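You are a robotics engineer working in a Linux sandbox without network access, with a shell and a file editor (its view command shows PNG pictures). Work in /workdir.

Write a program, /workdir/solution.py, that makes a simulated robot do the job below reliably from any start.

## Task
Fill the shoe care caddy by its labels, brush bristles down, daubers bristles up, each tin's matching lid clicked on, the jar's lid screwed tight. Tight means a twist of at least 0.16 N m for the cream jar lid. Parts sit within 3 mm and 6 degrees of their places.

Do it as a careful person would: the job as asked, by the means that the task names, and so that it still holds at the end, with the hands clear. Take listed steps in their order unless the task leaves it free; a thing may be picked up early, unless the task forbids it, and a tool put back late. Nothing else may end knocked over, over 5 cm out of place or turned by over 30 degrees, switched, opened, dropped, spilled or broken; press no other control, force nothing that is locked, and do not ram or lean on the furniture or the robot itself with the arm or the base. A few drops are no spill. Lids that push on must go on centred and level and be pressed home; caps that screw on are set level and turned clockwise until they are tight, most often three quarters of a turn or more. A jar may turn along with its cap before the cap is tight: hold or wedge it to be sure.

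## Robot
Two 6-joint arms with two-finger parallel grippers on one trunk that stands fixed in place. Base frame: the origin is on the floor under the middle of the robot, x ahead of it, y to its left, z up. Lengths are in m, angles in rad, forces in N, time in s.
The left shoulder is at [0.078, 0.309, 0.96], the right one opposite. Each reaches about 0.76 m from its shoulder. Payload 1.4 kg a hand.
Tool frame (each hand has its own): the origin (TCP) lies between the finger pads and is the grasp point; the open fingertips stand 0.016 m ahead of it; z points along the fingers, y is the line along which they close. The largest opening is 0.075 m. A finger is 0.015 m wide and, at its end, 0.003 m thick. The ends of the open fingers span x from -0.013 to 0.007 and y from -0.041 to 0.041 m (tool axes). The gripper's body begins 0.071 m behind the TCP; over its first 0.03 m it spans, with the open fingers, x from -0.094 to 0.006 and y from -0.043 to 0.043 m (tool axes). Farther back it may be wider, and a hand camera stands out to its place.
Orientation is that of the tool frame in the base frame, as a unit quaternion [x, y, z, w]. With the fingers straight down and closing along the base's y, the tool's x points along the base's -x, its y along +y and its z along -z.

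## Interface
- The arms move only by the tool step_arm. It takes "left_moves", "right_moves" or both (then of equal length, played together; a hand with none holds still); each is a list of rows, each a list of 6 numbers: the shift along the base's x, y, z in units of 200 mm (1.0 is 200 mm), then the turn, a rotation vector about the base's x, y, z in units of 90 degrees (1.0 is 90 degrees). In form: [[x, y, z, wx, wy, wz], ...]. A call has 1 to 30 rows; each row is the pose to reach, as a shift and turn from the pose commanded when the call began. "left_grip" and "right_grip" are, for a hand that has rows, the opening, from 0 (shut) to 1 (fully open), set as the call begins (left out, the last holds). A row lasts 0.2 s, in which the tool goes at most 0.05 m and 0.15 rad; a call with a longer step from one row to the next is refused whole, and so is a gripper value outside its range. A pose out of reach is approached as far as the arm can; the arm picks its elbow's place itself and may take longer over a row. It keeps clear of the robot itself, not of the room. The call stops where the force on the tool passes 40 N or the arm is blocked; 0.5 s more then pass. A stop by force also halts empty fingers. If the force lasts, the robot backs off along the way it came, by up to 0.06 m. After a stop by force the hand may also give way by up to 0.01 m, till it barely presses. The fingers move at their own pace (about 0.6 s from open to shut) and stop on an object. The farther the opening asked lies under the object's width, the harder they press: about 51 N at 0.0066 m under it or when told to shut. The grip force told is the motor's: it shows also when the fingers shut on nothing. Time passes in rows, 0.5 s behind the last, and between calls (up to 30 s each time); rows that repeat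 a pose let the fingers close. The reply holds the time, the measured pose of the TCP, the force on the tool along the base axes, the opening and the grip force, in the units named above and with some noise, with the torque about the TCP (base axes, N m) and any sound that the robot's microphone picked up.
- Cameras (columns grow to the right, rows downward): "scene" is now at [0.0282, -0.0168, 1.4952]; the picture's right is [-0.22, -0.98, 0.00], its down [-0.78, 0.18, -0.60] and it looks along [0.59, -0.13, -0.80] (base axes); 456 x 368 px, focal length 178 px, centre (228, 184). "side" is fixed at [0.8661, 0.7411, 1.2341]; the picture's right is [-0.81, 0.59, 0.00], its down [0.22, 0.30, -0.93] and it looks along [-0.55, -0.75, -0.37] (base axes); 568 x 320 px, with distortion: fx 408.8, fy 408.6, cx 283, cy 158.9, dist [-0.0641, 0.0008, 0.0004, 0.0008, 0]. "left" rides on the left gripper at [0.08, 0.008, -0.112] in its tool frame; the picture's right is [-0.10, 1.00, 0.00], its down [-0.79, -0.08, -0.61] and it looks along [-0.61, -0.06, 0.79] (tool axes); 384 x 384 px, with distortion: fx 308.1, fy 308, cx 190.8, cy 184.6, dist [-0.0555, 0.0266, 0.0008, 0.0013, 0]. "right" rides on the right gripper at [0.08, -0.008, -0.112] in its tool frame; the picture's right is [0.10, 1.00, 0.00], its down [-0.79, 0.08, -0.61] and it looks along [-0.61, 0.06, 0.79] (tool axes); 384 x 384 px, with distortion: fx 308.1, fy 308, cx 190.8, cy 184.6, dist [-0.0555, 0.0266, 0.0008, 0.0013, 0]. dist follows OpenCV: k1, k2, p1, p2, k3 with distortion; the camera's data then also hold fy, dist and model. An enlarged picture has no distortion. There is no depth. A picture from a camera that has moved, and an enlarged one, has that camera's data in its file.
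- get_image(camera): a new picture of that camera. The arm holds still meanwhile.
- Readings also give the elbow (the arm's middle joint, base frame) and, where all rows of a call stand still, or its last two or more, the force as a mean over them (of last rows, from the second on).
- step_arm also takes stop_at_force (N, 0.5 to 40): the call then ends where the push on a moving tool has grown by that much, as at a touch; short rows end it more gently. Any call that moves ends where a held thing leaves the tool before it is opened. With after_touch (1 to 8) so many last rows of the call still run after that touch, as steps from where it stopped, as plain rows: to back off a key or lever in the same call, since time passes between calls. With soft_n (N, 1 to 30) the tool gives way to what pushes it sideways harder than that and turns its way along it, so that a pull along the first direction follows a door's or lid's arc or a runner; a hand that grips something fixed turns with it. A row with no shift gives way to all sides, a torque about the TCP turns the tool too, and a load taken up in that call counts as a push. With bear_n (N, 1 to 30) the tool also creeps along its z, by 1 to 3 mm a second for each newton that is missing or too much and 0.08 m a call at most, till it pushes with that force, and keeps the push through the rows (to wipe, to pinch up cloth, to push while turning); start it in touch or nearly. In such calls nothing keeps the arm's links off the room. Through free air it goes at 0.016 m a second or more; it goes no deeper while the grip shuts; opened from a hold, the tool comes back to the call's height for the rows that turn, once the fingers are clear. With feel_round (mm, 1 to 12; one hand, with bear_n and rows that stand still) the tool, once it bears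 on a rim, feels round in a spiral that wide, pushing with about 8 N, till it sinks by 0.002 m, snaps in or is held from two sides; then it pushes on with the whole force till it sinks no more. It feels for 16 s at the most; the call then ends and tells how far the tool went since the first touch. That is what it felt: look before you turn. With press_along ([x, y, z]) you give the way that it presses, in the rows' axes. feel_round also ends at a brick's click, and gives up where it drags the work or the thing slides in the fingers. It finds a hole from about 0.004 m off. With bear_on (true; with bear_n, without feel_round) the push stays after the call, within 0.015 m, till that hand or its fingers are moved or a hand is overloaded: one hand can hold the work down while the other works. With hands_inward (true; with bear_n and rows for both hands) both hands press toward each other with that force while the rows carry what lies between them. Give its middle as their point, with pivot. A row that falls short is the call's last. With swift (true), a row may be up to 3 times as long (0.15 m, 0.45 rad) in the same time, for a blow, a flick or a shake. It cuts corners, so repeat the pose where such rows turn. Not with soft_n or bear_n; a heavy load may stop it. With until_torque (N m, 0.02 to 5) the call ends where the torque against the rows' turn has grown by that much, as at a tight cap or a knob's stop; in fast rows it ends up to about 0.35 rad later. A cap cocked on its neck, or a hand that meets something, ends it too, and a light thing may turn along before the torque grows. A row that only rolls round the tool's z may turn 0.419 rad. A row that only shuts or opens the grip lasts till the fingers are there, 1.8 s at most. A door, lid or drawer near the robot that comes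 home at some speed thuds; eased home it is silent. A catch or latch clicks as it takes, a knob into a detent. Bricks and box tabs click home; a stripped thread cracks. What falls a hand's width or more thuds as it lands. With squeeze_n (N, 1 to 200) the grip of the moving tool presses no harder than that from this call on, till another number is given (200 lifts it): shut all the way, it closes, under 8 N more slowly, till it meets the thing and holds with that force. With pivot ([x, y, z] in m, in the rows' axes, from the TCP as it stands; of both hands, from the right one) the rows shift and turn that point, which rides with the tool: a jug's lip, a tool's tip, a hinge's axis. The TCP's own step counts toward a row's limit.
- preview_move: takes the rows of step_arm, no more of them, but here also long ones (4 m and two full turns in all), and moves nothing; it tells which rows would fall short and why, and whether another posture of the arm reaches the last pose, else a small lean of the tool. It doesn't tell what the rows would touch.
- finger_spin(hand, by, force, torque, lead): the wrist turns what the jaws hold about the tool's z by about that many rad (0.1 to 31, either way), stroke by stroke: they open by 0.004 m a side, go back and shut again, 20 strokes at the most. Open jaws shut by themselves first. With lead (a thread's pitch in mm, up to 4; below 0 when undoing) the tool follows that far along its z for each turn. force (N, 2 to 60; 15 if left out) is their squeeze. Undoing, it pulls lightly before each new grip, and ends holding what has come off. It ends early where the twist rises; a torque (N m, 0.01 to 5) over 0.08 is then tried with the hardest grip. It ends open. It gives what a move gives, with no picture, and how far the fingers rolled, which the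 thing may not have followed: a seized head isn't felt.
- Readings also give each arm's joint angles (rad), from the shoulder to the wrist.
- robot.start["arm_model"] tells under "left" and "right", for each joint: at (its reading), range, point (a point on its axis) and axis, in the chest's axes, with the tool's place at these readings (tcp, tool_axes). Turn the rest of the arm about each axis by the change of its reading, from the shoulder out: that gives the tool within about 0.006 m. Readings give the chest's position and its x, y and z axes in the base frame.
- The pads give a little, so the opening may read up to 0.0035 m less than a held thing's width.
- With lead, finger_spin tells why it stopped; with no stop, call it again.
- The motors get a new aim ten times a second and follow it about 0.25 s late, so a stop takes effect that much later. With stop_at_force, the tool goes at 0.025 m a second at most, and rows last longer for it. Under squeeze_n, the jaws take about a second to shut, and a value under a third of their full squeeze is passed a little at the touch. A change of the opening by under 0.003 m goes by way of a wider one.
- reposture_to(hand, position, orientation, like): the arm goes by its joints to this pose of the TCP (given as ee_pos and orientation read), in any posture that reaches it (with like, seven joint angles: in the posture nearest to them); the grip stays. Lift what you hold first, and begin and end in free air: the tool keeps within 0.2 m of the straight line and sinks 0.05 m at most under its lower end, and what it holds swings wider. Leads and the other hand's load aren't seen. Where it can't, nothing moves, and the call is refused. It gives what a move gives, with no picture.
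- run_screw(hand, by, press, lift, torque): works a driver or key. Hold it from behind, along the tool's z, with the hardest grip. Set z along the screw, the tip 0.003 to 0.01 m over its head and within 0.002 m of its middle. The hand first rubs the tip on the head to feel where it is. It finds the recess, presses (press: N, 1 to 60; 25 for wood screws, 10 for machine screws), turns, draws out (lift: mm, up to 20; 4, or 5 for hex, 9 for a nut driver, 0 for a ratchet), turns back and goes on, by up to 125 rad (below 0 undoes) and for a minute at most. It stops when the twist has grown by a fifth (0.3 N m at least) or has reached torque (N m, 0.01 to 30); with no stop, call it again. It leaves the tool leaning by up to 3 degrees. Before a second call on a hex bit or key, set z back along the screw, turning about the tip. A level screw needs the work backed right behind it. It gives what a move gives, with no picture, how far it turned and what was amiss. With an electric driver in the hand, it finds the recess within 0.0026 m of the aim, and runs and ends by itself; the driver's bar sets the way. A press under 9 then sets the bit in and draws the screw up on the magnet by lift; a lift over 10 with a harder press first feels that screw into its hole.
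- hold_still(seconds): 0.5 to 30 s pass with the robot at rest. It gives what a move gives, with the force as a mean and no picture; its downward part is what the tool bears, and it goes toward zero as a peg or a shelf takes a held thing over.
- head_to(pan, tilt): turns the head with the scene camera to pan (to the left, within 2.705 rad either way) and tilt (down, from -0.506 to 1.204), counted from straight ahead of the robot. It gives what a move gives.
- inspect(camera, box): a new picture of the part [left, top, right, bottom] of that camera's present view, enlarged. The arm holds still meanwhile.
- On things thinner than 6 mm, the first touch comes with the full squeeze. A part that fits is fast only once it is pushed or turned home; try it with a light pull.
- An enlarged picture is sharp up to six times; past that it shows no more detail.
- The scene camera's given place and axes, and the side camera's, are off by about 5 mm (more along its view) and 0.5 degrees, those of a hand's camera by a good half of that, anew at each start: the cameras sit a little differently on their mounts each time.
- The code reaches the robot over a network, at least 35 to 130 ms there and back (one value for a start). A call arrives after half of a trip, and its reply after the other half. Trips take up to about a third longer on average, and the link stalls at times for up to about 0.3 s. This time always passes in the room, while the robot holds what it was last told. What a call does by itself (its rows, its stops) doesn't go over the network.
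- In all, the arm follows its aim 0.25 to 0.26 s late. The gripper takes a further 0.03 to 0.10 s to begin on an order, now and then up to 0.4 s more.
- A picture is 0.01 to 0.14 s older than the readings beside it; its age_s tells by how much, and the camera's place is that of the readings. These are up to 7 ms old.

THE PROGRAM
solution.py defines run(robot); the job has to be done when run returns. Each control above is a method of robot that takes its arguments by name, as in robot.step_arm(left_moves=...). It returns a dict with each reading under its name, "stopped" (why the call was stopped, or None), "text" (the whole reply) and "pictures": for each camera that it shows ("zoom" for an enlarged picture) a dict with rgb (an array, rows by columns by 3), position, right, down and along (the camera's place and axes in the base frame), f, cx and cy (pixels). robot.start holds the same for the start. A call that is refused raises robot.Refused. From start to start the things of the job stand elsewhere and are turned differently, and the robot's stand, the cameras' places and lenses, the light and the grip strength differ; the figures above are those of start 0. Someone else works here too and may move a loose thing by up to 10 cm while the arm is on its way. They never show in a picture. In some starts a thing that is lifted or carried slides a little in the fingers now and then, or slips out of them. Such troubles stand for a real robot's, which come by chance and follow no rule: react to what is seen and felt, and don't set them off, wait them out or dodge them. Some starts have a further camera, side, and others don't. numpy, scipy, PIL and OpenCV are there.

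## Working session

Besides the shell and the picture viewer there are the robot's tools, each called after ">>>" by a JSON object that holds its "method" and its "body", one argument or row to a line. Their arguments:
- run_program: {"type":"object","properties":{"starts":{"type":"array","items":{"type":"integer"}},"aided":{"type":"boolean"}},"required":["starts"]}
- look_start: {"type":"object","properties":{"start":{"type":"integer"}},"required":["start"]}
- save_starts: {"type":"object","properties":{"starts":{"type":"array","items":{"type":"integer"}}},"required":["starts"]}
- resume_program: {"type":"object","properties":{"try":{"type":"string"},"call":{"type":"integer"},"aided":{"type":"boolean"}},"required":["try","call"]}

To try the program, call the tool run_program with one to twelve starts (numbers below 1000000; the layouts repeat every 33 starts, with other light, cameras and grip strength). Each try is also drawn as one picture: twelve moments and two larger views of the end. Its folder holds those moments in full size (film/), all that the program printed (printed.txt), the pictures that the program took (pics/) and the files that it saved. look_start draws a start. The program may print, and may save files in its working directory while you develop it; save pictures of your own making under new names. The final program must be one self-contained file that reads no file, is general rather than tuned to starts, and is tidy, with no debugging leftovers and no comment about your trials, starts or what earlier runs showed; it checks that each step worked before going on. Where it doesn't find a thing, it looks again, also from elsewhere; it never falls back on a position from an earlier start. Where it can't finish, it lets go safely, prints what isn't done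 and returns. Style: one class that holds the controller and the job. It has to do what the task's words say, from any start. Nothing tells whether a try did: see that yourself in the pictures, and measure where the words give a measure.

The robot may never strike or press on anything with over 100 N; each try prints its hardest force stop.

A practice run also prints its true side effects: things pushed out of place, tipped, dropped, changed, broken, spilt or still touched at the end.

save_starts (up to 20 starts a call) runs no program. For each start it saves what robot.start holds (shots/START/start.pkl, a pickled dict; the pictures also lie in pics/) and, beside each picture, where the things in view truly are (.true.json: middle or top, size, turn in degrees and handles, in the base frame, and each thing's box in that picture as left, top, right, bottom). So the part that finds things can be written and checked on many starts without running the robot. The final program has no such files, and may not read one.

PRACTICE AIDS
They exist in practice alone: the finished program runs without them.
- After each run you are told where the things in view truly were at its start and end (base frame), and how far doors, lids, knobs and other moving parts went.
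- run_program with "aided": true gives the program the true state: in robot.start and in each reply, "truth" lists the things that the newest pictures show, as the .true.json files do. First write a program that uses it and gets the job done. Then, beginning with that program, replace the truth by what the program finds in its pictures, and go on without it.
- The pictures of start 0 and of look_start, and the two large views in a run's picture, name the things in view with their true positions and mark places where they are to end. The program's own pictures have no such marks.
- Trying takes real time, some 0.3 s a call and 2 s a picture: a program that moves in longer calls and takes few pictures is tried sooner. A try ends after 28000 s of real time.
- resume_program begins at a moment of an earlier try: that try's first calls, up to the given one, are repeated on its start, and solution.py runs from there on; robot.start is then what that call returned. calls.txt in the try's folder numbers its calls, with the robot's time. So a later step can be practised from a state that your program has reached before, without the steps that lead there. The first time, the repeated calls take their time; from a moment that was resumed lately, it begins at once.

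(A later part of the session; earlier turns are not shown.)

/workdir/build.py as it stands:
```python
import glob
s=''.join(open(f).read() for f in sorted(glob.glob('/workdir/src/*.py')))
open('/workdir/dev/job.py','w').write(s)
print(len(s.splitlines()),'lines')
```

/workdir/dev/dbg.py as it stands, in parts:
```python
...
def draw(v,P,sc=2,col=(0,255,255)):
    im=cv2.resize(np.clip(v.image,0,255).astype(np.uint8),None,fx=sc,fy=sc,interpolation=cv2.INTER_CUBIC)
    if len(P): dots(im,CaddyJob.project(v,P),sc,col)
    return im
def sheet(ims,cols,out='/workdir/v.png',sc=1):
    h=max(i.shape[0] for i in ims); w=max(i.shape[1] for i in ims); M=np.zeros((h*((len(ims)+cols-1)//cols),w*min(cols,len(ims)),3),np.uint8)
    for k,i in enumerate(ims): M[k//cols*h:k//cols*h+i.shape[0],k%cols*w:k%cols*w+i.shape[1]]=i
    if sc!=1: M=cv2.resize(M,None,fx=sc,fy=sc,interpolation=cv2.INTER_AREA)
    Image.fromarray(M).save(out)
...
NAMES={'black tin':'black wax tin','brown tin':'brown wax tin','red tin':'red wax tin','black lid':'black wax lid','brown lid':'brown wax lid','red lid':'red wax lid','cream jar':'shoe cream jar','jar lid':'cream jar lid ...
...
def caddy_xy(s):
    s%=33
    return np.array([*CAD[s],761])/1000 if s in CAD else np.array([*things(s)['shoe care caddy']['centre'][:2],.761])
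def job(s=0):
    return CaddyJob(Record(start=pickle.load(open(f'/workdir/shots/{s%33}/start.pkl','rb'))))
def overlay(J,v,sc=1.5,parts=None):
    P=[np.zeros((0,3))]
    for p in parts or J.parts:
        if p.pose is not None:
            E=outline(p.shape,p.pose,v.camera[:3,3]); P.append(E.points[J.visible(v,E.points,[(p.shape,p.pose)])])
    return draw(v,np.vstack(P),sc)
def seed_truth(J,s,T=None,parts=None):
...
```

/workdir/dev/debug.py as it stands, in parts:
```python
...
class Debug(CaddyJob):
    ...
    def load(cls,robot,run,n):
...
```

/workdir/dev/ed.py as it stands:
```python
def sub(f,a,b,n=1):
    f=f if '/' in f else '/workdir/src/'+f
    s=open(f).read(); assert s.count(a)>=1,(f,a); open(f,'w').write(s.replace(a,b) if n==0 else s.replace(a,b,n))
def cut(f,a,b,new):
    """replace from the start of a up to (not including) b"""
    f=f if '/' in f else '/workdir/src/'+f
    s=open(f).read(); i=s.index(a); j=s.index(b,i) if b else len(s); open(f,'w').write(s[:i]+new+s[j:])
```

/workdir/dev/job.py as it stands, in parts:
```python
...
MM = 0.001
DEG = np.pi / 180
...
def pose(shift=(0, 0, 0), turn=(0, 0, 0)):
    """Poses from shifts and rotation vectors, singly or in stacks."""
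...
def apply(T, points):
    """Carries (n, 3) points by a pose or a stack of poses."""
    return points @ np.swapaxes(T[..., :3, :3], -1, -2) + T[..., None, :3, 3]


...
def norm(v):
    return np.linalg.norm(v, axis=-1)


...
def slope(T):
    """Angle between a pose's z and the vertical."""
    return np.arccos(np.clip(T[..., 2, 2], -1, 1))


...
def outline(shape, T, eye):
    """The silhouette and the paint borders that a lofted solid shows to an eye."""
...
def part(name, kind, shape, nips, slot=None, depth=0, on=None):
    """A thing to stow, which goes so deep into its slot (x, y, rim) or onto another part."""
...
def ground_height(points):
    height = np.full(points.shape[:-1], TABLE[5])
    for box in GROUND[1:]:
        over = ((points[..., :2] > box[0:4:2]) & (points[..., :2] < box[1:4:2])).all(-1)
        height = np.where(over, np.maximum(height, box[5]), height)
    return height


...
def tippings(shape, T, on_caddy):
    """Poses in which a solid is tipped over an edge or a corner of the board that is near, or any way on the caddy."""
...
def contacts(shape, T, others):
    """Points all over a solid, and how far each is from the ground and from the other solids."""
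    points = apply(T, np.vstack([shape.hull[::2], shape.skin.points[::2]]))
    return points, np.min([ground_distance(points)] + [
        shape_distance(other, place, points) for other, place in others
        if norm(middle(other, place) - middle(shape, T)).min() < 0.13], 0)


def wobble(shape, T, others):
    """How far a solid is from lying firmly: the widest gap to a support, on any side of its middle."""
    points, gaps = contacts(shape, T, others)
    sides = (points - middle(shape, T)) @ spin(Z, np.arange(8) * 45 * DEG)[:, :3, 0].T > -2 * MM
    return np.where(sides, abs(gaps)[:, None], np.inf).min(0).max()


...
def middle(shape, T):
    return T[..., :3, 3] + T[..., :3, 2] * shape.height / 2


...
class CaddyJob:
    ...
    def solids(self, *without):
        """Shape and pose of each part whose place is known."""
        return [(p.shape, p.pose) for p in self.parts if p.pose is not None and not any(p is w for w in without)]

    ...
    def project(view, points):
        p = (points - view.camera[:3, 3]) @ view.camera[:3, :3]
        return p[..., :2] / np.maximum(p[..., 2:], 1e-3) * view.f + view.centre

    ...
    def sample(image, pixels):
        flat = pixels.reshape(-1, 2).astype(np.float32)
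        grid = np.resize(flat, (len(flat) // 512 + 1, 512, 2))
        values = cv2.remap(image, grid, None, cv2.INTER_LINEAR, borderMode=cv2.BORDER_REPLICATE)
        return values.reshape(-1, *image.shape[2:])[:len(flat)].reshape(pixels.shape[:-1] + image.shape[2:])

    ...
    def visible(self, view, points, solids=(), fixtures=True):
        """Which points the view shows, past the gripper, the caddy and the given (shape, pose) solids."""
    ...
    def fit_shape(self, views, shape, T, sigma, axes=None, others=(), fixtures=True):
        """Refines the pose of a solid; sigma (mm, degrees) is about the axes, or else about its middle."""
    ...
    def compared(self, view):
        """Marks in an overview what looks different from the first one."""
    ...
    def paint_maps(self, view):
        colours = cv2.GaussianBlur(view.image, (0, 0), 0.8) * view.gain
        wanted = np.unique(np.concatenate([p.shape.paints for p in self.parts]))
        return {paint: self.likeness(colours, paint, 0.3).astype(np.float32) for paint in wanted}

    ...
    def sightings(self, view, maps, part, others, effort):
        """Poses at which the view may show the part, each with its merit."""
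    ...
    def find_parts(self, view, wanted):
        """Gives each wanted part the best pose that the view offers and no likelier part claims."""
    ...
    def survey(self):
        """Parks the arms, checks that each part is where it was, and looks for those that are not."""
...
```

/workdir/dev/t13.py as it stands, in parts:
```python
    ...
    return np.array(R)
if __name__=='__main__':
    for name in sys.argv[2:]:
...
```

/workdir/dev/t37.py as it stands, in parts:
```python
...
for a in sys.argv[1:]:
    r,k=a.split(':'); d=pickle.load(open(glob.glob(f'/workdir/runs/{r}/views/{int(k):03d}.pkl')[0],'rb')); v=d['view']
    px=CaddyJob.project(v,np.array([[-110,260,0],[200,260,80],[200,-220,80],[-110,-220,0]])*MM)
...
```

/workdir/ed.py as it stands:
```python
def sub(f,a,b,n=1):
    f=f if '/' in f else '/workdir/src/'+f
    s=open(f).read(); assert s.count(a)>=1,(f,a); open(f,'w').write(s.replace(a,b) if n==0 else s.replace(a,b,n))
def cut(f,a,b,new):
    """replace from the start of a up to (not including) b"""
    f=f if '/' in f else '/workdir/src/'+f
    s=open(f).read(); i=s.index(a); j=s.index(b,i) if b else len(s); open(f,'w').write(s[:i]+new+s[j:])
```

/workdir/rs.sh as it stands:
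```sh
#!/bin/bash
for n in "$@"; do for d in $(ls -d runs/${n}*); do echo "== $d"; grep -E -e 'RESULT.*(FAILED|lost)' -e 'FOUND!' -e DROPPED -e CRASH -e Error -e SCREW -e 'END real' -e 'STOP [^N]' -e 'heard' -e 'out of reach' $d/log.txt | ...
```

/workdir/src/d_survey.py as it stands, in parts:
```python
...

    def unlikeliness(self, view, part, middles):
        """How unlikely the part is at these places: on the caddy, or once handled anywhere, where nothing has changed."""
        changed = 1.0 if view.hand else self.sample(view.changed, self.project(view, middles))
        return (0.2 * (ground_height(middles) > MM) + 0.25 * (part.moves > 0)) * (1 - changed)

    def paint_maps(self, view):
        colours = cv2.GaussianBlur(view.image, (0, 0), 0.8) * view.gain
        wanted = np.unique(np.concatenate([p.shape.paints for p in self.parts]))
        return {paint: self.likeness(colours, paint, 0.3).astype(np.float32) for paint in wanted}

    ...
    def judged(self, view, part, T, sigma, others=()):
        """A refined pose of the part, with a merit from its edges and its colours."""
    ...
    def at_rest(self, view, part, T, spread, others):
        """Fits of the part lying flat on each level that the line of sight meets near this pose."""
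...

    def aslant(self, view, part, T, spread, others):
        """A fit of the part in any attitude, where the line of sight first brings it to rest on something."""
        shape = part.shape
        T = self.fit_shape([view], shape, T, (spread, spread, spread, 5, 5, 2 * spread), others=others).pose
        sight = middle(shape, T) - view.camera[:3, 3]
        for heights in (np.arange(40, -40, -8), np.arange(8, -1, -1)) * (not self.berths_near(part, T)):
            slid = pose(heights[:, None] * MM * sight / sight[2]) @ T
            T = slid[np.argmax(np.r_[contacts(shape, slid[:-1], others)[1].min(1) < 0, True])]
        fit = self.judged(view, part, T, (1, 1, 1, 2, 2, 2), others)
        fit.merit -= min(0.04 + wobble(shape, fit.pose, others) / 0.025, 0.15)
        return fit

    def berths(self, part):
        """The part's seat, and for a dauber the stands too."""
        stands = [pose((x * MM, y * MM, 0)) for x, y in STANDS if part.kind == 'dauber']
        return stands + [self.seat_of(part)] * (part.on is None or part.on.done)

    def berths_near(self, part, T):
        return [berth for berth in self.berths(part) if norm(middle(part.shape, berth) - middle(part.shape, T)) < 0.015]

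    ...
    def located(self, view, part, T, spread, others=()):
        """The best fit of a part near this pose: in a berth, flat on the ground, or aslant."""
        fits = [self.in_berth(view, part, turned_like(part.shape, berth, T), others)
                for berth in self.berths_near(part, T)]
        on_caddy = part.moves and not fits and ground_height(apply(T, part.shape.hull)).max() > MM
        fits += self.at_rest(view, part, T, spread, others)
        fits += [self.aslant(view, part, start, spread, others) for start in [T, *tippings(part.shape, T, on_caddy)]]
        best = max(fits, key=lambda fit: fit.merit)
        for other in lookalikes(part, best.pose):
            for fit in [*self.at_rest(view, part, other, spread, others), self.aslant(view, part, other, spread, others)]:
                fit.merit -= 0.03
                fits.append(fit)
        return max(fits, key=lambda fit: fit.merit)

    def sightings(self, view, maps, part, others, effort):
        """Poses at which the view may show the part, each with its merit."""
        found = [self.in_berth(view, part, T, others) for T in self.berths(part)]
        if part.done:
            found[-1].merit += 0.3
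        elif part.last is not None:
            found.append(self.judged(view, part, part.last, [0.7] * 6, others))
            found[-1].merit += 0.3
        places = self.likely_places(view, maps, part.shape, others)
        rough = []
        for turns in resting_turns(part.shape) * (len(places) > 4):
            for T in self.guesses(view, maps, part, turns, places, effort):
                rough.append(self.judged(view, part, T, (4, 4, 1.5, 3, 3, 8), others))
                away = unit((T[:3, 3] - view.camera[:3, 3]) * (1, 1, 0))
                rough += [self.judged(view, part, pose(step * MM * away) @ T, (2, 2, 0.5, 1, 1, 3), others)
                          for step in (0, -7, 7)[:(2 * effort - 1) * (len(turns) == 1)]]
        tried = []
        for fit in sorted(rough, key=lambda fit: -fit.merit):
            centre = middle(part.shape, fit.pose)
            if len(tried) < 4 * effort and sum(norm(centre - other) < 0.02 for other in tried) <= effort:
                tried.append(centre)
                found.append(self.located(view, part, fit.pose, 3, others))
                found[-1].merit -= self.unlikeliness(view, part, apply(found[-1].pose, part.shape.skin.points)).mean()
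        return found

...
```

```bash
cd /workdir/dev && cat t21.py; python t21.py 'suede block:19' 2>&1 | tail -30
```

```text
# t21.py part:s ... crops of the overview round the true part with the estimate drawn; prints the candidates
from dbg import *
import os, multiprocessing as mp
os.chdir('/workdir/dev')
def one(a):
    name,s=a.split(':'); s=int(s)
    v=pickle.load(open(f'over/{s}.pkl','rb')); v.image=v.image.astype(np.float32); J=job(s); T=things(s)
    p=[p for p in J.parts if p.name==name][0]; seed_truth(J,s); true=p.pose; p.pose=None
    F=sorted(J.sightings(v,J.paint_maps(v),p,J.solids(),2),key=lambda f:-f.merit)
    tf=J.judged(v,p,true,[1.5,1.5,1,1,1,2],J.solids()); t=T[NAMES[name]]
    print(a,'true',(middle(p.shape,true)/MM).round(),t['tilt'],'merit at truth %.2f sup %.2f n %d'%(tf.merit,tf.support,tf.count),[('%.2f'%f.merit,(middle(p.shape,f.pose)/MM).round().tolist(),round(slope(f.pose)/DEG)) for f in F[:3]],flush=True)
    c=J.project(v,middle(p.shape,true)).astype(int); out=[]
    for P in (None,true,F[0].pose):
        pts=np.zeros((0,3))
        if P is not None: E=outline(p.shape,P,v.camera[:3,3]); pts=E.points[J.visible(v,E.points,[(p.shape,P)])]
        w=Record(**{**vars(v),'image':np.pad(v.image*v.gain*.9,((60,60),(60,60),(0,0)))[c[1]+15:c[1]+105,c[0]+15:c[0]+105],'centre':v.centre-c+45})
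        out.append(draw(w,pts,3))
    return np.vstack(out)
with mp.Pool(2) as P: sheet(P.map(one,sys.argv[1:]),6)
                    ~~~~^^^^^^^^^^^^^^^
    return list(map(*args))
  File "/workdir/dev/t21.py", line 9, in one
    F=sorted(J.sightings(v,J.paint_maps(v),p,J.solids(),2),key=lambda f:-f.merit)
             ~~~~~~~~~~~^^^^^^^^^^^^^^^^^^^^^^^^^^^^^^^^^^
  File "/workdir/dev/job.py", line 983, in sightings
    for T in self.guesses(view, maps, part, turns, places, effort):
             ~~~~~~~~~~~~^^^^^^^^^^^^^^^^^^^^^^^^^^^^^^^^^^^^^^^^^
  File "/workdir/dev/job.py", line 882, in guesses
    scores = -self.unlikeliness(view, part, origins)
              ~~~~~~~~~~~~~~~~~^^^^^^^^^^^^^^^^^^^^^
  File "/workdir/dev/job.py", line 855, in unlikeliness
    changed = 1.0 if view.hand else self.sample(view.changed, self.project(view, middles))
                                                ^^^^^^^^^^^^
AttributeError: 'types.SimpleNamespace' object has no attribute 'changed'
"""

The above exception was the direct cause of the following exception:

Traceback (most recent call last):
  File "/workdir/dev/t21.py", line 19, in <module>
    with mp.Pool(2) as P: sheet(P.map(one,sys.argv[1:]),6)
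                                ~~~~~^^^^^^^^^^^^^^^^^^
AttributeError: 'types.SimpleNamespace' object has no attribute 'changed'
```

```bash
cd /workdir/dev && sed -i "s/J=job(s); T=things(s)$/J=job(s); J.scene=Record(first=None); v=J.compared(v); T=things(s)/" t21.py && python t21.py 'suede block:19' 'suede block:5' 'jar lid:19' 'suede block:13' 'suede block:52' 2>&1 | tail -30
```

```text
suede block:19 true [133. -95.  11.] 19 merit at truth 1.61 sup 0.76 n 60 [('1.14', [102.0, -87.0, 54.0], 20), ('1.14', [102.0, -87.0, 54.0], 20), ('1.14', [102.0, -87.0, 54.0], 20)]
suede block:5 true [131. -33.   6.] 0 merit at truth 1.59 sup 0.75 n 70 [('1.59', [131.0, -33.0, 6.0], 0), ('1.59', [131.0, -33.0, 6.0], 0), ('1.59', [131.0, -33.0, 6.0], 0)]
jar lid:19 true [-135.  410.    6.] 24 merit at truth 1.59 sup 0.68 n 62 [('1.53', [-137.0, 407.0, 9.0], 19), ('1.50', [-137.0, 408.0, 10.0], 25), ('1.50', [-137.0, 408.0, 10.0], 25)]
suede block:13 true [152.  89.   2.] 90 merit at truth 1.65 sup 0.81 n 70 [('1.65', [153.0, 89.0, 2.0], 90), ('1.65', [153.0, 89.0, 2.0], 90), ('1.62', [153.0, 89.0, 2.0], 90)]
suede block:52 true [133. -95.  11.] 19 merit at truth 1.67 sup 0.75 n 60 [('1.30', [137.0, -96.0, 6.0], 177), ('1.30', [137.0, -96.0, 6.0], 177), ('1.24', [103.0, -87.0, 52.0], 23)]
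```

```bash
cd /workdir/dev && cat > t40.py <<'E'
from dbg import *
import os
os.chdir('/workdir/dev')
name,s=sys.argv[1].split(':'); s=int(s)
v=pickle.load(open(f'over/{s}.pkl','rb')); v.image=v.image.astype(np.float32); J=job(s); J.scene=Record(first=None); v=J.compared(v)
p=[p for p in J.parts if p.name==name][0]; seed_truth(J,s); true=p.pose; p.pose=None
w=lambda T:(str((middle(p.shape,T)/MM).round()),round(slope(T)/DEG))
print('true',w(true),'contacts',contacts(p.shape,true,J.solids())[1].min()/MM,'wobble',wobble(p.shape,true,J.solids())/MM)
lo,ar,asl=J.located,J.at_rest,J.aslant
def L(view,part,T,*a): print('located from',w(T)); f=lo(view,part,T,*a); print(' ->',w(f.pose),'%.2f'%f.merit); return f
def A(view,part,T,*a): F=ar(view,part,T,*a); print('   rest',[(w(f.pose),'%.2f'%f.merit) for f in F]); return F
def S(view,part,T,*a): f=asl(view,part,T,*a); print('   aslant',w(T),w(f.pose),'%.2f'%f.merit); return f
J.located,J.at_rest,J.aslant=L,A,S
J.sightings(v,J.paint_maps(v),p,J.solids(),int(sys.argv[2]))
E
python t40.py 'suede block:19' 1; diff <(sed -n '/def at_rest/,/def berths(/p' /workdir/bak/solution_048.py) <(sed -n '/def at_rest/,/def berths(/p' job.py)
```

```text
true ('[133. -95.  11.]', 19) contacts -0.3277716799126723 wobble 0.33893023720057114
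located from ('[137. -96.   7.]', 15)
   rest [(('[135. -96.   6.]', 2), '1.03'), (('[135. -96.   6.]', 2), '1.04')]
   aslant ('[137. -96.   7.]', 15) ('[102. -87.  54.]', 19) 1.19
   aslant ('[137. -96.   7.]', 13) ('[102. -87.  54.]', 19) 1.20
   aslant ('[137. -96.   7.]', 25) ('[102. -87.  54.]', 20) 1.20
   rest [(('[134. -95.   7.]', 91), '1.04'), (('[134. -95.   7.]', 91), '1.04')]
   aslant ('[102. -87.  54.]', 74) ('[ 99. -86.  57.]', 73) 0.50
   rest [(('[135. -96.   6.]', 178), '1.15'), (('[131. -95.   6.]', 178), '1.10')]
   aslant ('[102. -87.  54.]', 160) ('[100. -86.  56.]', 155) 0.72
   rest [(('[134. -95.   7.]', 89), '1.15'), (('[134. -95.   7.]', 89), '1.12')]
   aslant ('[102. -87.  54.]', 106) ('[ 99. -86.  57.]', 107) 0.68
 -> ('[102. -87.  54.]', 20) 1.20
located from ('[137. -96.   7.]', 16)
   rest [(('[135. -96.   6.]', 2), '1.04'), (('[135. -96.   6.]', 2), '1.04')]
   aslant ('[137. -96.   7.]', 16) ('[102. -87.  54.]', 20) 1.19
   aslant ('[137. -96.   7.]', 13) ('[102. -87.  54.]', 19) 1.20
   aslant ('[137. -96.   7.]', 25) ('[102. -87.  54.]', 20) 1.20
   rest [(('[134. -95.   7.]', 91), '1.04'), (('[134. -95.   7.]', 91), '1.04')]
   aslant ('[102. -87.  54.]', 75) ('[ 99. -86.  57.]', 73) 0.48
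   rest [(('[135. -96.   6.]', 178), '1.15'), (('[131. -95.   6.]', 178), '1.10')]
   aslant ('[102. -87.  54.]', 161) ('[100. -86.  56.]', 155) 0.72
   rest [(('[134. -95.   7.]', 89), '1.14'), (('[134. -95.   7.]', 89), '1.12')]
   aslant ('[102. -87.  54.]', 105) ('[ 99. -86.  57.]', 107) 0.68
 -> ('[102. -87.  54.]', 19) 1.20
5c5
<         guesses = pose(np.array([0, -4, 4, -8, 8, -12, 12])[:, None] * MM * sight / sight[2]) @ T
---
>         guesses = pose(np.arange(-44, 48, 4)[:, None] * MM * sight / sight[2]) @ T
17c17
<         """A fit of the part in any attitude, which counts for less unless both the table and the board prop it."""
---
>         """A fit of the part in any attitude, where the line of sight first brings it to rest on something."""
20,23c20,23
<         if ground_height(apply(T, shape.hull)).max() < MM:
<             sight = middle(shape, T) - view.camera[:3, 3]
<             slid = pose(np.arange(-20, 21)[:, None] * MM * sight / sight[2]) @ T
<             T = slid[abs(support_gaps(shape, slid).min(1)).argmin()]
---
>         sight = middle(shape, T) - view.camera[:3, 3]
>         for heights in (np.arange(40, -40, -8), np.arange(8, -1, -1)) * (not self.berths_near(part, T)):
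>             slid = pose(heights[:, None] * MM * sight / sight[2]) @ T
>             T = slid[np.argmax(np.r_[contacts(shape, slid[:-1], others)[1].min(1) < 0, True])]
25c25
<         fit.merit -= min(0.02 + abs(support_gaps(shape, fit.pose)).max() / 0.04, 0.15)
---
>         fit.merit -= min(0.04 + wobble(shape, fit.pose, others) / 0.025, 0.15)
```

```bash
cd /workdir && python - <<'E'
from ed import *
cut('d_survey.py','    def aslant(','    def berths(','''    def aslant(self, view, part, T, spread, others):
        """Fits of the part in any attitude, at each place along the line of sight where it comes to rest."""
        shape = part.shape
        T = self.fit_shape([view], shape, T, (spread, spread, spread, 5, 5, 2 * spread), others=others).pose
        sight = middle(shape, T) - view.camera[:3, 3]
        slid = pose(np.arange(40, -41, -2)[:, None] * MM * sight / sight[2]) @ T
        free = contacts(shape, slid, others)[1].min(1) > -1.5 * MM
        landings = list(slid[:-1][free[:-1] & ~free[1:]]) * (not self.berths_near(part, T))
        fits = [self.judged(view, part, start, (1, 1, 1, 2, 2, 2), others) for start in landings or [T]]
        for fit in fits:
            fit.merit -= min(0.04 + wobble(shape, fit.pose, others) / 0.025, 0.15)
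        return fits

''')
sub('d_survey.py',"""        fits += [self.aslant(view, part, start, spread, others) for start in [T, *tippings(part.shape, T, on_caddy)]]
""","""        for start in [T, *tippings(part.shape, T, on_caddy)]:
            fits += self.aslant(view, part, start, spread, others)
""")
sub('d_survey.py',"for fit in [*self.at_rest(view, part, other, spread, others), self.aslant(view, part, other, spread, others)]:","for fit in self.at_rest(view, part, other, spread, others) + self.aslant(view, part, other, spread, others):")
E
python build.py; cd dev; (time python t5.py) > t5.out 2>&1 &
cd /workdir; ls runs | tail -12; ./rs.sh 049 | head -150
```

```text
1924 lines
048_start131
049_start10
049_start11
049_start12
049_start2
049_start21
049_start22
049_start26
049_start28
049_start3
049_start4
049_start8
== runs/049_start10
  49  137.7  DROPPED suede block (67.8 -9.9 105.3 t137.5)
  49  137.7 RESULT suede block lH1.1@45 FAILED calls 17  
  55  147.7  FOUND! v13 suede block m 1.26 (97.0 -6.8 0.1 t1.0) true [78. -5. 44.] t0 y115.0 est-true [ 19.   -2.1 -26.9]
  66  185.6  FOUND! v15 suede block m 1.39 (103.7 -22.8 0.1 t1.1) true [ 85. -20.  44.] t0 y62.0 est-true [ 18.9  -2.5 -26.9]
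  71  210.6 RESULT suede block rH4.7@20L33 lost calls 5  
  77  222.2  FOUND! v17 suede block m 1.39 (103.7 -22.8 0.1 t1.1) true [ 85. -20.  44.] t0 y62.0 est-true [ 18.9  -2.5 -26.9]
  88  258.6 RESULT suede block rH4.6@20L33 FAILED calls 11 (105.1 -21.9 9.2 t0.8) true [ 51. -19.  40.] t90 y90.0 est-true [ 53.9  -2.8 -13.8]
  94  267.9  FOUND! v19 suede block m 1.32 (61.2 -20.8 9.8 t1.3) true [ 51. -19.  40.] t90 y90.0 est-true [ 10.1  -1.4 -13.2]
 133  352.2 RESULT black tin lH0.6@-20 lost calls 3  
 141  383.9 RESULT black tin lH0.5@-20 lost calls 3  
 149  414.3 RESULT black tin lH0.5@-20 lost calls 3  
 366  821.3  DROPPED red lid (-88.6 -307.2 89.4 t179.4)
 366  821.3 RESULT red lid rH0.1@0 FAILED calls 11  
 477 1013.8  FOUND! v81 cream jar m 1.10 (-35.1 -111.8 10.4 t0.6) true [ -34. -115.   40.] t14 y94.0 est-true [-1.3  3.4 -3.6]
 496 1062.2   CALL step_arm {'bear_n': 9, 'feel_round': 4, 'press_along': [0, 0, -1]} STOP stopped in row 3 (right hand): it sank and bears again, or is held from two sides; the commanded po
 545 1140.9 SCREW True drag 0.11 rel 360.0
 568 1183.7  DROPPED black dauber (63.6 -15.3 153.4 t144.5)
 568 1183.7 RESULT black dauber lH0.2@35 FAILED calls 14  
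 573 1192.8  FOUND! v88 black dauber m 1.14 (115.3 -71.3 -3.8 t86.4) true [138. -29.   4.] t94 y-22.0 est-true [ 4.  -1.3 -4.7]
 617 1284.1  FOUND! v95 suede block m 1.32 (61.0 -21.4 9.8 t0.8) true [ 50. -20.  40.] t90 y89.0 est-true [ 10.9  -1.2 -13.2]
 622 1302.1 RESULT suede block rH0.5@0 lost calls 5  
 628 1313.2  FOUND! v97 suede block m 1.30 (61.0 -21.4 9.8 t0.8) true [ 50. -20.  40.] t90 y89.0 est-true [ 10.9  -1.2 -13.2]
 639 1345.2  FOUND! v99 suede block m 1.31 (61.0 -21.4 9.8 t0.8) true [ 50. -20.  40.] t90 y89.0 est-true [ 10.9  -1.2 -13.2]
 662 1404.9 RESULT suede block rr3.4@-45L11(-100,-310,t0) FAILED calls 12 (54.5 -2.1 35.8 t91.2) true [ 55. -18.  40.] t90 y81.0 est-true [-0.5 -1.1 -4.6]
 678 1441.8 END real 2094 s cpu 334 undone ['suede block', 'black dauber']
== runs/049_start11
 105  209.9   CALL step_arm {'right_grip': 0.6050531914893617} STOP None {'heard': 'thud'}
 107  213.2  DROPPED brush (65.5 -198.7 212.0 t166.3)
 107  213.2 RESULT brush rH0.3@15 FAILED calls 12  
 233  430.2  DROPPED brown lid (-51.8 -124.0 75.7 t179.5)
 233  430.2 RESULT brown lid rH0.1@0 FAILED calls 11  
 238  438.3  FOUND! v43 brown lid m 1.38 (-69.9 -168.5 5.1 t27.3) true [ -74. -169.   20.] t28 y-57.0 est-true [ 3.8 -2.9 -8.2]
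 351  629.5  DROPPED cream jar (67.0 346.1 117.8 t135.0)
 351  629.5 RESULT cream jar lH0.6@45 FAILED calls 11  
 479  870.9 SCREW True drag 0.095 rel 359.0
 564 1005.2 END real 1451 s cpu 130 undone ['brush']
== runs/049_start12
 175  326.6  DROPPED black lid (-21.9 95.2 112.2 t179.4)
 175  326.6 RESULT black lid rH0.3@0 FAILED calls 16  
 181  336.4  FOUND! v36 black lid m 1.24 (-37.1 111.0 22.6 t4.8) true [13. 38. 35.] t0 y-67.0 est-true [-49.4  73.   -4.9]
 186  354.9 RESULT black lid lH0.0@15 lost calls 5  
 192  365.5  FOUND! v38 black lid m 1.23 (-37.1 111.1 22.7 t4.8) true [13. 38. 35.] t0 y-67.0 est-true [-49.5  73.1  -4.8]
 210  402.6 RESULT black lid lH0.0@15 FAILED calls 18 (-35.2 109.6 19.6 t2.5) true [13. 39. 35.] t0 y-67.0 est-true [-47.9  70.4  -7.9]
 216  413.2  FOUND! v41 black lid m 1.21 (-37.2 110.8 22.6 t5.0) true [13. 39. 35.] t0 y-67.0 est-true [-49.6  71.8  -4.9]
 430  761.0   CALL step_arm {'left_grip': 0.7047872340425532} STOP None {'heard': 'thud'}
 432  764.3  DROPPED jar lid (-92.3 315.0 170.0 t168.4)
 432  764.3 RESULT jar lid lr1.4@0(-127,60,t0) FAILED calls 15  
 530  947.0 SCREW True drag 0.08 rel 359.0
 596 1050.6  DROPPED white dauber (-41.0 135.8 216.1 t154.2)
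 596 1050.6 RESULT white dauber rH0.1@25 FAILED calls 16  
 601 1059.4  FOUND! v89 white dauber m 0.93 (-52.8 191.3 7.1 t86.3) true [-30. 231.  24.] t104 y-1.0 est-true [  6.   -0.1 -13.7]
 604 1073.7 RESULT white dauber lr2.0@75(10,190,t0) lost calls 3  
 609 1081.9  FOUND! v91 white dauber m 0.94 (-52.8 191.3 7.2 t86.5) true [-30. 231.  24.] t104 y-1.0 est-true [  6.   -0.2 -13.8]
 616 1104.0  FOUND! v93 black lid m 1.41 (-36.9 110.7 21.9 t6.2) true [20. 35. 42.] t27 y-61.0 est-true [-56.1  75.7 -12.7]
 693 1217.0  FOUND! v104 black lid m 1.38 (-36.6 110.7 21.2 t6.7) true [20. 35. 42.] t27 y-61.0 est-true [-55.7  75.7 -13.3]
 740 1291.6  FOUND! v111 black lid m 1.36 (-36.2 110.8 20.5 t7.0) true [20. 35. 42.] t27 y-61.0 est-true [-55.3  75.8 -14.1]
 776 1349.8 RESULT black lid rH0.3@15 FAILED calls 36 (-34.6 112.4 20.3 t0.8) true [20. 35. 42.] t27 y-61.0 est-true [-54.5  77.5 -14.2]
 781 1359.0  FOUND! v117 black lid m 1.23 (-37.2 111.4 22.8 t5.0) true [20. 35. 42.] t27 y-61.0 est-true [-56.5  76.4 -11.7]
 796 1391.8 RESULT black lid rH0.1@30 FAILED calls 15 (-36.0 111.0 24.8 t1.1) true [20. 35. 42.] t27 y-61.0 est-true [-55.9  76.   -9.7]
 832 1449.8 RESULT black lid lH0.2@30 FAILED calls 31 (-34.3 109.0 20.5 t0.1) true [20. 35. 42.] t27 y-61.0 est-true [-54.2  74.  -14. ]
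 837 1458.5  FOUND! v126 black lid m 1.24 (-36.9 111.0 22.8 t4.8) true [20. 35. 42.] t27 y-61.0 est-true [-56.3  76.  -11.7]
 853 1492.0 RESULT black lid lH0.1@0 FAILED calls 16 (-36.9 110.7 25.9 t0.7) true [20. 35. 42.] t27 y-61.0 est-true [-56.9  75.8  -8.6]
 858 1501.2  FOUND! v129 black lid m 1.37 (-37.7 110.3 24.3 t3.8) true [20. 35. 42.] t27 y-61.0 est-true [-57.3  75.4 -10.2]
 903 1572.8 RESULT black lid rH0.5@-15 FAILED calls 45 (-35.7 110.0 24.9 t0.1) true [20. 35. 42.] t27 y-61.0 est-true [-55.7  75.   -9.6]
 908 1581.3  FOUND! v137 black lid m 1.28 (-36.5 111.2 23.5 t1.1) true [20. 35. 42.] t27 y-61.0 est-true [-56.3  76.2 -11. ]
 912 1595.1 RESULT black lid lH0.2@-15 lost calls 4  
 918 1605.0  FOUND! v139 black lid m 1.19 (-37.6 111.6 22.9 t5.4) true [20. 35. 42.] t27 y-61.0 est-true [-56.9  76.5 -11.6]
 935 1639.9 RESULT black lid lH0.2@-15 FAILED calls 17 (-35.8 111.3 23.6 t1.0) true [20. 35. 42.] t27 y-61.0 est-true [-55.7  76.4 -10.9]
 940 1647.8 END real 2242 s cpu 211 undone ['black lid']
== runs/049_start2
  90  194.4  DROPPED brush (78.1 -21.4 138.9 t169.8)
  90  194.4 RESULT brush rH1.5@-10L4 FAILED calls 11  
 249  449.0  DROPPED brown lid (-49.0 -113.5 74.7 t179.0)
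 249  449.0 RESULT brown lid rH0.1@0 FAILED calls 12  
 254  456.5  FOUND! v47 brown lid m 1.37 (-74.2 -168.3 4.9 t26.0) true [ -79. -168.   19.] t27 y1.0 est-true [ 4.  -3.4 -7.4]
 298  531.0 RESULT red tin lH0.7@40 FAILED calls 10 (55.5 255.6 0.2 t0.1) true [141. 154.   3.] t0 y-72.0 est-true [-85.5 101.6  10.7]
 385  683.6  DROPPED cream jar (-25.3 -85.8 145.9 t124.3)
 385  683.6 RESULT cream jar lH1.2@55 FAILED calls 13  
 507  925.7 SCREW True drag 0.1 rel 360.0
 597 1057.0 END real 1427 s cpu 150 undone []
== runs/049_start21
 353  642.4 RESULT red tin lH0.6@-10 lost calls 3  
 547  968.8 SCREW True drag 0.095 rel 360.0
 629 1098.2 END real 1561 s cpu 137 undone []
== runs/049_start22
  53  138.5  DROPPED suede block (57.1 -21.5 85.3 t170.4)
  53  138.5 RESULT suede block rH0.6@-10 FAILED calls 10  
 369  668.0  DROPPED red lid (-4.1 -356.9 85.8 t169.7)
 369  668.0 RESULT red lid rH0.2@10 FAILED calls 14  
 542  955.3 SCREW True drag 0.08 rel 360.0
 563  989.9  DROPPED black dauber (67.8 64.0 171.9 t144.8)
 563  989.9 RESULT black dauber rH0.2@35 FAILED calls 13  
 642 1116.1 RESULT black dauber lH1.3@65 FAILED calls 74 (31.4 -51.8 42.4 t0.2) true [ 66. -74.  60.] t0 y56.0 est-true [-34.5  22.1  31.4]
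 689 1191.0 END real 1735 s cpu 141 undone []
== runs/049_start26
  88  192.5  DROPPED brush (44.1 39.6 200.3 t146.4)
  88  192.5 RESULT brush rH0.6@35 FAILED calls 15  
  92  198.9  FOUND! v24 brush none (0.88) 
 124  261.3  FOUND! v29 brush m 0.86 (-24.0 187.2 -0.1 t0.8) true [124.   3.  39.] t135 y-31.0 est-true [-148.3  184.2  -20.6]
 134  295.9 RESULT black lid rH0.3@5 FAILED calls 10 (60.0 -237.6 0.4 t0.2) true [  59. -190.   28.] t90 y-89.0 est-true [  1.  -47.5 -20.1]
 138  301.8  FOUND! v31 brush m 1.17 (-23.8 187.3 -0.1 t1.1) true [124.   3.  39.] t135 y-31.0 est-true [-148.2  184.3  -20.6]
 160  359.1  FOUND! v35 brush m 1.19 (-23.6 187.3 -0.1 t1.3) true [124.   3.  39.] t135 y-31.0 est-true [-148.   184.3  -20.6]
 202  440.6  FOUND! v41 brush m 1.19 (-23.2 187.6 0.1 t1.5) true [124.   4.  38.] t136 y-32.0 est-true [-147.6  183.6  -19.4]
 247  518.9  FOUND! v47 brush m 1.19 (-22.9 187.5 0.2 t1.8) true [124.   4.  38.] t136 y-32.0 est-true [-147.5  183.5  -19.4]
 260  554.6  DROPPED brown lid (-59.2 -201.6 88.7 t179.8)
 260  554.6 RESULT brown lid rH0.1@0 FAILED calls 13  
 265  560.8  FOUND! v49 brush m 1.20 (-22.7 187.6 0.2 t2.0) true [124.   4.  38.] t136 y-32.0 est-true [-147.4  183.6  -19.3]
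 307  632.5  FOUND! v54 brush m 1.21 (-22.6 187.6 0.1 t2.1) true [124.   4.  38.] t135 y-32.0 est-true [-147.3  183.6  -19.4]
 370  749.6  FOUND! v62 brush m 1.24 (-22.4 187.9 -0.1 t2.2) true [124.   4.  38.] t135 y-32.0 est-true [-147.1  183.8  -19.6]
 402  812.2  FOUND! v66 brush m 1.22 (-22.3 187.9 -0.3 t2.3) true [124.   4.  38.] t135 y-32.0 est-true [-147.   183.8  -19.8]
 418  854.4  DROPPED cream jar (28.9 -4.2 160.8 t127.2)
 418  854.4 RESULT cream jar rH0.8@55 FAILED calls 16  
 422  861.0  FOUND! v68 brush m 1.26 (-22.1 188.3 -0.4 t2.6) true [147. -13.   8.] t87 y-72.0 est-true [-169.9  201.    10.1]
 422  861.0  FOUND! v68 cream jar none (0.73) 
 457  927.9  FOUND! v73 cream jar none (0.74) 
 496 1001.4  FOUND! v78 cream jar none (0.73) 
 499 1022.7  FOUND! v79 cream jar none (0.69) 
 501 1034.4  FOUND! v80 cream jar none (0.34) 
 504 1051.4  FOUND! v81 cream jar none (0.78) 
 506 1062.0  FOUND! v82 cream jar none (0.44) 
 510 1083.6  FOUND! v83 cream jar none (0.71) 
 512 1093.8  FOUND! v84 cream jar none (0.73) 
 516 1114.2  FOUND! v85 cream jar none (0.41) 
 518 1123.9  FOUND! v86 cream jar none (0.48) 
 521 1144.0  FOUND! v87 cream jar none (0.80) 
 523 1157.1  FOUND! v88 cream jar none (0.10) 
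 526 1167.1  FOUND! v89 cream jar none (0.10) 
 528 1169.5  FOUND! v90 cream jar none (0.57) 
 532 1192.1  FOUND! v91 cream jar none (0.71) 
 534 1204.5  FOUND! v92 cream jar none (0.40) 
 537 1223.1  FOUND! v93 cream jar none (0.64) 
 539 1233.3  FOUND! v94 cream jar none (0.45) 
 543 1255.4  FOUND! v95 cream jar none (0.65) 
 545 1265.7  FOUND! v96 cream jar none (0.60) 
 549 1285.2  FOUND! v97 cream jar none (0.43) 
 551 1294.4  FOUND! v98 cream jar none (0.55) 
 554 1313.2  FOUND! v99 cream jar none (0.76) 
 556 1325.5  FOUND! v100 cream jar none (0.10) 
 559 1335.7  FOUND! v101 cream jar none (0.48) 
 561 1344.7  FOUND! v102 cream jar none (0.54) 
 565 1366.0  FOUND! v103 cream jar none (0.70) 
 567 1376.5  FOUND! v104 cream jar none (0.47) 
 570 1394.2  FOUND! v105 cream jar none (0.51) 
 572 1403.3  FOUND! v106 cream jar none (0.44) 
 576 1424.0  FOUND! v107 cream jar none (0.73) 
 578 1433.5  FOUND! v108 cream jar none (0.66) 
 582 1452.8  FOUND! v109 cream jar none (0.45) 
 584 1461.0  FOUND! v110 cream jar none (0.54) 
 587 1477.9  FOUND! v111 cream jar none (0.78) 
```

```bash
cd /workdir/dev && cat > t41.py <<'E'
# t41.py [run:view ...] offline survey on logged overviews after drops
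from dbg import *
import os, multiprocessing as mp
ALL='049_start3:99 049_start4:18 049_start4:74 049_start10:13 049_start10:15 049_start10:19 049_start10:88 049_start12:36 049_start12:89 049_start12:93 049_start26:24 049_start26:68 049_start28:44 049_start28:56 049_start2:47 049_start11:43 049_start8:23'.split()
def load(r,k):
    d=pickle.load(open(f'/workdir/runs/{r}/views/{int(k):03d}.pkl','rb')); d['view'].image=d['view'].image.astype(np.float32); return d
def setup(a):
    r,k=a.split(':'); s=int(r.split('start')[1]); d=load(r,k); J=job(s); J.scene=Record(first=None); J.compared(load(r,1)['view']); v=J.compared(d['view'])
    log=[l for l in open(f'/workdir/runs/{r}/log.txt') if l[:4].strip().isdigit() and int(l[:4])<=d['n']]
    for p in J.parts:
        p.pose=d['poses'][p.name]; p.moves=sum('MOVE '+p.name in l for l in log)
    for p in J.parts:
        res=[l for l in log if 'RESULT '+p.name in l]; p.placed=p.done=bool(res) and 'DONE' in res[-1]
    return J,v,d,s
def one(a):
    J,v,d,s=setup(a); found=[]; sg=J.sightings; t0=time.time()
    def rec(*a): r=sg(*a); found.extend(r); return r
    J.sightings=rec; J.park=lambda:None; J.overview=lambda:v
    J.survey(); line=''; cs=[]
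    for p in J.parts:
        F=[f for f in found if f.part is p]
        t=d['truth'][NAMES[p.name]]; c=np.array(t['centre'])-caddy_xy(s)
        e=None if p.pose is None else (middle(p.shape,p.pose)-c)/MM
        if not F and e is not None and norm(e)<5: continue
        cs.append(c)
        near=max([f.merit for f in F if norm(middle(p.shape,f.pose)-c)<.006]+[0])
        m=[f.merit for f in F if f.pose is p.pose]
        line+=f"\n     {p.name} true {(c/MM).round()} t{t['tilt']} "+(f'MISSING best {max([f.merit for f in F]+[0]):.2f}' if e is None else f"{'ok ' if norm(e)<5 and abs(slope(p.pose)/DEG-t['tilt'])<10 else 'BAD'} e {e.round()} t{slope(p.pose)/DEG:.0f} m {m[0] if m else -1:.2f}")+f' near {near:.2f}'
    print(a,'%.0fs'%(time.time()-t0),line,flush=True)
    c=J.project(v,cs[0] if cs else np.zeros(3)).astype(int); P=[np.zeros((0,3))]
    for p in J.parts:
        if p.pose is not None: E=outline(p.shape,p.pose,v.camera[:3,3]); P.append(E.points[J.visible(v,E.points,[(p.shape,p.pose)])][::2])
    w=Record(**{**vars(v),'image':np.pad(v.image*v.gain*.9,((90,90),(90,90),(0,0)))[c[1]+20:c[1]+160,c[0]+15:c[0]+165],'centre':v.centre-c+[75,70]})
    im=draw(w,np.vstack(P),2); cv2.putText(im,a[9:],(5,15),0,.5,(255,0,0),2); return im
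if __name__=='__main__':
    with mp.Pool(2) as P: sheet(P.map(one,sys.argv[1:] or ALL,1),6)
E
sleep 420; cat t5.out
```

```text
7 38.1s [0.2  0.3  0.62 0.4 ]  suede block e=[-1.  1.  2.] dt=166 m=1.26;
47 47.2s [0.31 0.22 0.76 0.44]  red tin e=[-104. -649.   19.] dt=160 m=1.06;
42 38.6s [0.17 0.33 0.58 0.69]  jar lid e=[-1. -1.  1.] dt=10 m=1.45;
```

```bash
cd /workdir/dev && sleep 100; cat t5.out; python t40.py 'suede block:7' 1 | cut -c1-200; python t21.py 'red tin:47' 'suede block:7' 'jar lid:42'
```

```text
7 38.1s [0.2  0.3  0.62 0.4 ]  suede block e=[-1.  1.  2.] dt=166 m=1.26;
47 47.2s [0.31 0.22 0.76 0.44]  red tin e=[-104. -649.   19.] dt=160 m=1.06;
42 38.6s [0.17 0.33 0.58 0.69]  jar lid e=[-1. -1.  1.] dt=10 m=1.45;
lowest ['0.94 47 cream jar', '0.95 13 red tin', '0.98 46 red tin', '1.02 21 black tin', '1.03 40 cream jar', '1.04 51 cream jar', '1.05 7 cream jar', '1.06 18 cream jar', '1.06 36 cream jar', '1.06 47 red tin']
false ['1.32 1.75 8 black lid', '1.31 1.71 7 black lid', '1.28 1.73 41 black lid', '1.27 1.74 61 black lid', '1.27 1.73 40 black lid', '1.27 1.72 13 black lid', '1.26 1.73 46 black lid', '1.24 1.75 51 black lid', '1.24 1.74 39 black lid', '1.23 1.73 34 black lid']

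real	8m43.312s
user	16m20.621s
sys	0m2.142s
true ('[   8. -368.   17.]', 0) contacts 1.3877787807814457e-14 wobble 1.3877787807814457e-14
located from ('[   7. -367.   19.]', 90)
   rest [(('[   7. -368.   18.]', 90), '0.88'), (('[   7. -368.   18.]', 90), '0.90')]
red tin:47 true [ 55. 255.  14.] 0 merit at truth 1.20 sup 0.55 n 169 [('1.20', [55.0, 255.0, 13.0], 0), ('1.20', [55.0, 255.0, 13.0], 0), ('1.20', [55.0, 255.0, 13.0], 0)]
suede block:7 true [   8. -368.   17.] 0 merit at truth 1.33 sup 0.73 n 61 [('1.36', [7.0, -367.0, 19.0], 166), ('1.36', [7.0, -366.0, 19.0], 90), ('1.34', [8.0, -368.0, 17.0], 0)]
jar lid:42 true [-170.  331.    3.] 16 merit at truth 1.54 sup 0.76 n 53 [('1.45', [-171.0, 331.0, 3.0], 26), ('1.44', [-170.0, 331.0, 3.0], 13), ('1.44', [-170.0, 331.0, 3.0], 13)]Traceback (most recent call last):
  File "/workdir/dev/t40.py", line 14, in <module>
    J.sightings(v,J.paint_maps(v),p,J.solids(),int(sys.argv[2]))
    ~~~~~~~~~~~^^^^^^^^^^^^^^^^^^^^^^^^^^^^^^^^^^^^^^^^^^^^^^^^^
  File "/workdir/dev/job.py", line 995, in sightings
    found.append(self.located(view, part, fit.pose, 3, others))
                 ~~~~~~~~~~~~^^^^^^^^^^^^^^^^^^^^^^^^^^^^^^^^^
  File "/workdir/dev/t40.py", line 10, in L
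    def L(view,part,T,*a): print('located from',w(T)); f=lo(view,part,T,*a); print(' ->',w(f.pose),'%.2f'%f.merit); return f
                                                         ~~^^^^^^^^^^^^^^^^
  File "/workdir/dev/job.py", line 966, in located
    fits += self.aslant(view, part, start, spread, others)
            ~~~~~~~~~~~^^^^^^^^^^^^^^^^^^^^^^^^^^^^^^^^^^^
  File "/workdir/dev/t40.py", line 12, in S
    def S(view,part,T,*a): f=asl(view,part,T,*a); print('   aslant',w(T),w(f.pose),'%.2f'%f.merit); return f
                                                                           ^^^^^^
AttributeError: 'list' object has no attribute 'pose'
```

```bash
cd /workdir/dev && sed -i "s/def S(view,part,T,\*a): .*/def S(view,part,T,*a): F=asl(view,part,T,*a); print('   aslant',w(T),[(w(f.pose),'%.2f'%f.merit) for f in F]); return F/" t40.py && cat > t42.py <<'E'
from dbg import *
import os
os.chdir('/workdir/dev')
name,s=sys.argv[1].split(':'); s=int(s)
v=pickle.load(open(f'over/{s}.pkl','rb')); v.image=v.image.astype(np.float32); J=job(s); J.scene=Record(first=None); v=J.compared(v)
sg=J.sightings
def rec(view,maps,p,others,effort):
    r=sg(view,maps,p,others,effort)
    if p.name==name: print(effort,len(others),[('%.2f'%f.merit,(middle(p.shape,f.pose)/MM).round().tolist(),round(slope(f.pose)/DEG)) for f in sorted(r,key=lambda f:-f.merit)[:8]])
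    return r
J.sightings=rec; J.find_parts(v,J.parts)
for p in J.parts: print(p.name,None if p.pose is None else (middle(p.shape,p.pose)/MM).round())
sheet([overlay(J,v,1.3)],1)
E
python t42.py 'red tin:47'
```

```text
1 0 [('1.05', [-36.0, -405.0, 15.0], 162), ('1.02', [-37.0, -404.0, 16.0], 162), ('1.01', [55.0, 255.0, 13.0], 0), ('1.01', [55.0, 255.0, 13.0], 0), ('0.34', [-38.0, -37.0, 24.0], 0)]
2 9 [('1.06', [-49.0, -394.0, 33.0], 160), ('1.01', [55.0, 255.0, 13.0], 0), ('1.01', [55.0, 255.0, 13.0], 0), ('1.01', [55.0, 255.0, 13.0], 0), ('0.89', [-48.0, -398.0, 42.0], 84), ('0.89', [-48.0, -398.0, 42.0], 84), ('0.49', [76.0, 263.0, 13.0], 0), ('0.48', [76.0, 263.0, 13.0], 0)]
suede block [-166. -207.   11.]
brush [  78. -375.   19.]
black tin [-70. 265.  13.]
black lid [  61. -235.    7.]
brown tin [ 20. 333.  13.]
brown lid [-157. -286.    5.]
red tin [ -49. -394.   33.]
red lid [ -25. -417.    4.]
cream jar [ 47. 466.  12.]
jar lid [-139.  391.    8.]
black dauber [  0. 226.  49.]
white dauber [-55. 190.  49.]
```

```bash
cd /workdir && python - <<'E'
from ed import *
cut('d_survey.py','    def unlikeliness(','    def paint_maps(','''    def unlikeliness(self, view, part, points, aloft):
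        """How unlikely the part is where nothing has changed: up on other things, or anywhere once it was handled."""
        changed = 1.0 if view.hand else self.sample(view.changed, self.project(view, points))
        return (0.2 * aloft + 0.25 * (part.moves > 0)) * (1 - changed)

''')
sub('d_survey.py',"scores = -self.unlikeliness(view, part, origins)","scores = -self.unlikeliness(view, part, origins, ground_height(places) > MM)")
sub('d_survey.py',"""                found[-1].merit -= self.unlikeliness(view, part, apply(found[-1].pose, part.shape.skin.points)).mean()
""","""                skin = apply(found[-1].pose, part.shape.skin.points)
                found[-1].merit -= self.unlikeliness(view, part, skin, skin[:, 2].min() > 5 * MM).mean()
""")
sub('d_survey.py',"others) / 0.025, 0.15)","others) / 0.025, 0.22)")
E
python build.py; cd dev; time python t41.py
```

```text
1925 lines
049_start4:18 12s 
     suede block true [ 64. -96.  59.] t0 ok  e [ 0.  0. -0.] t1 m 1.54 near 1.54
049_start3:99 17s 
     white dauber true [33. 13. 77.] t0 ok  e [ 0. -1. -1.] t0 m 0.96 near 0.96
049_start4:74 24s 
     suede block true [ 64. -88.  59.] t0 ok  e [ 0. -0. -0.] t0 m 1.50 near 1.50
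     black dauber true [  7. 122.  36.] t86 ok  e [-0.  2.  1.] t86 m 1.02 near 1.02
049_start10:13 19s 
     suede block true [78. -5. 44.] t0 ok  e [ 0. -0. -0.] t0 m 1.46 near 1.46
     black tin true [-152.  225.   14.] t0 ok  e [-0.  1. -0.] t1 m 1.39 near 1.39
     cream jar true [ 40. 435.  15.] t0 ok  e [ 0.  1. -0.] t2 m 1.39 near 1.39
049_start10:19 14s 
     suede block true [ 51. -19.  40.] t90 ok  e [ 1. -0. -1.] t82 m 1.43 near 1.43
     black tin true [-152.  225.   14.] t0 ok  e [-0.  1.  0.] t2 m 1.39 near 1.39
     cream jar true [ 40. 435.  15.] t0 ok  e [ 0.  1. -0.] t2 m 1.38 near 1.38
049_start10:15 15s 
     suede block true [ 85. -20.  44.] t0 ok  e [ 0.  0. -0.] t1 m 1.51 near 1.51
     cream jar true [ 40. 435.  15.] t0 ok  e [ 0.  1. -0.] t2 m 1.39 near 1.39
049_start10:88 11s 
     suede block true [ 50. -20.  40.] t90 BAD e [ 11.  -0. -13.] t1 m -1.00 near 0.00
     black dauber true [138. -29.   4.] t94 BAD e [ 4. -1. -5.] t87 m 1.11 near 0.00
049_start12:36 11s 
     black lid true [13. 38. 35.] t0 BAD e [-49.  73.  -5.] t5 m 1.23 near 1.14
049_start12:93 0s 
     black lid true [20. 35. 42.] t27 BAD e [-57.  76. -12.] t5 m -1.00 near 0.00
049_start12:89 18s 
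     black lid true [20. 35. 42.] t27 BAD e [-57.  76. -12.] t5 m -1.00 near 0.00
     white dauber true [-30. 231.  24.] t104 ok  e [ 2.  1. -3.] t104 m 1.14 near 1.14
049_start26:24 19s 
     brush true [124.   3.  39.] t135 MISSING best 0.69 near 0.00
049_start28:44 7s 
     brown tin true [-36.  38.  24.] t0 ok  e [-0. -1. -0.] t0 m -1.00 near 1.42
     red lid true [ -38. -111.   38.] t90 ok  e [ 0.  0. -2.] t90 m 1.35 near 1.35
049_start26:68 11s 
     brush true [147. -13.   8.] t87 BAD e [-170.  201.   10.] t3 m 1.26 near 0.00
     cream jar true [67. 43. 43.] t51 ok  e [ 1.  1. -1.] t51 m 1.39 near 1.39
049_start2:47 4s 
     brown lid true [ -79. -168.   19.] t27 ok  e [ 0. -0. -0.] t26 m 1.57 near 1.57
049_start11:43 3s 
     brown lid true [ -74. -169.   20.] t28 ok  e [ 1. -1. -2.] t28 m 1.58 near 1.58
049_start8:23 9s 
     brush true [  33. -209.   30.] t12 ok  e [-1. -0.  0.] t13 m 1.45 near 1.45
     black lid true [  70. -240.    8.] t0 BAD e [-145.  493.   11.] t7 m 0.92 near 0.00
049_start28:56 20s 
     brown tin true [-36.  38.  24.] t0 ok  e [-0. -1. -0.] t0 m -1.00 near 1.42
     red lid true [ 2. 88. 34.] t171 MISSING best 0.66 near 0.00
     black dauber true [ 52. -75.  53.] t87 ok  e [ 2.  1. -1.] t86 m 1.05 near 1.05
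real	1m52.172s
user	3m28.989s
sys	0m0.905s
```

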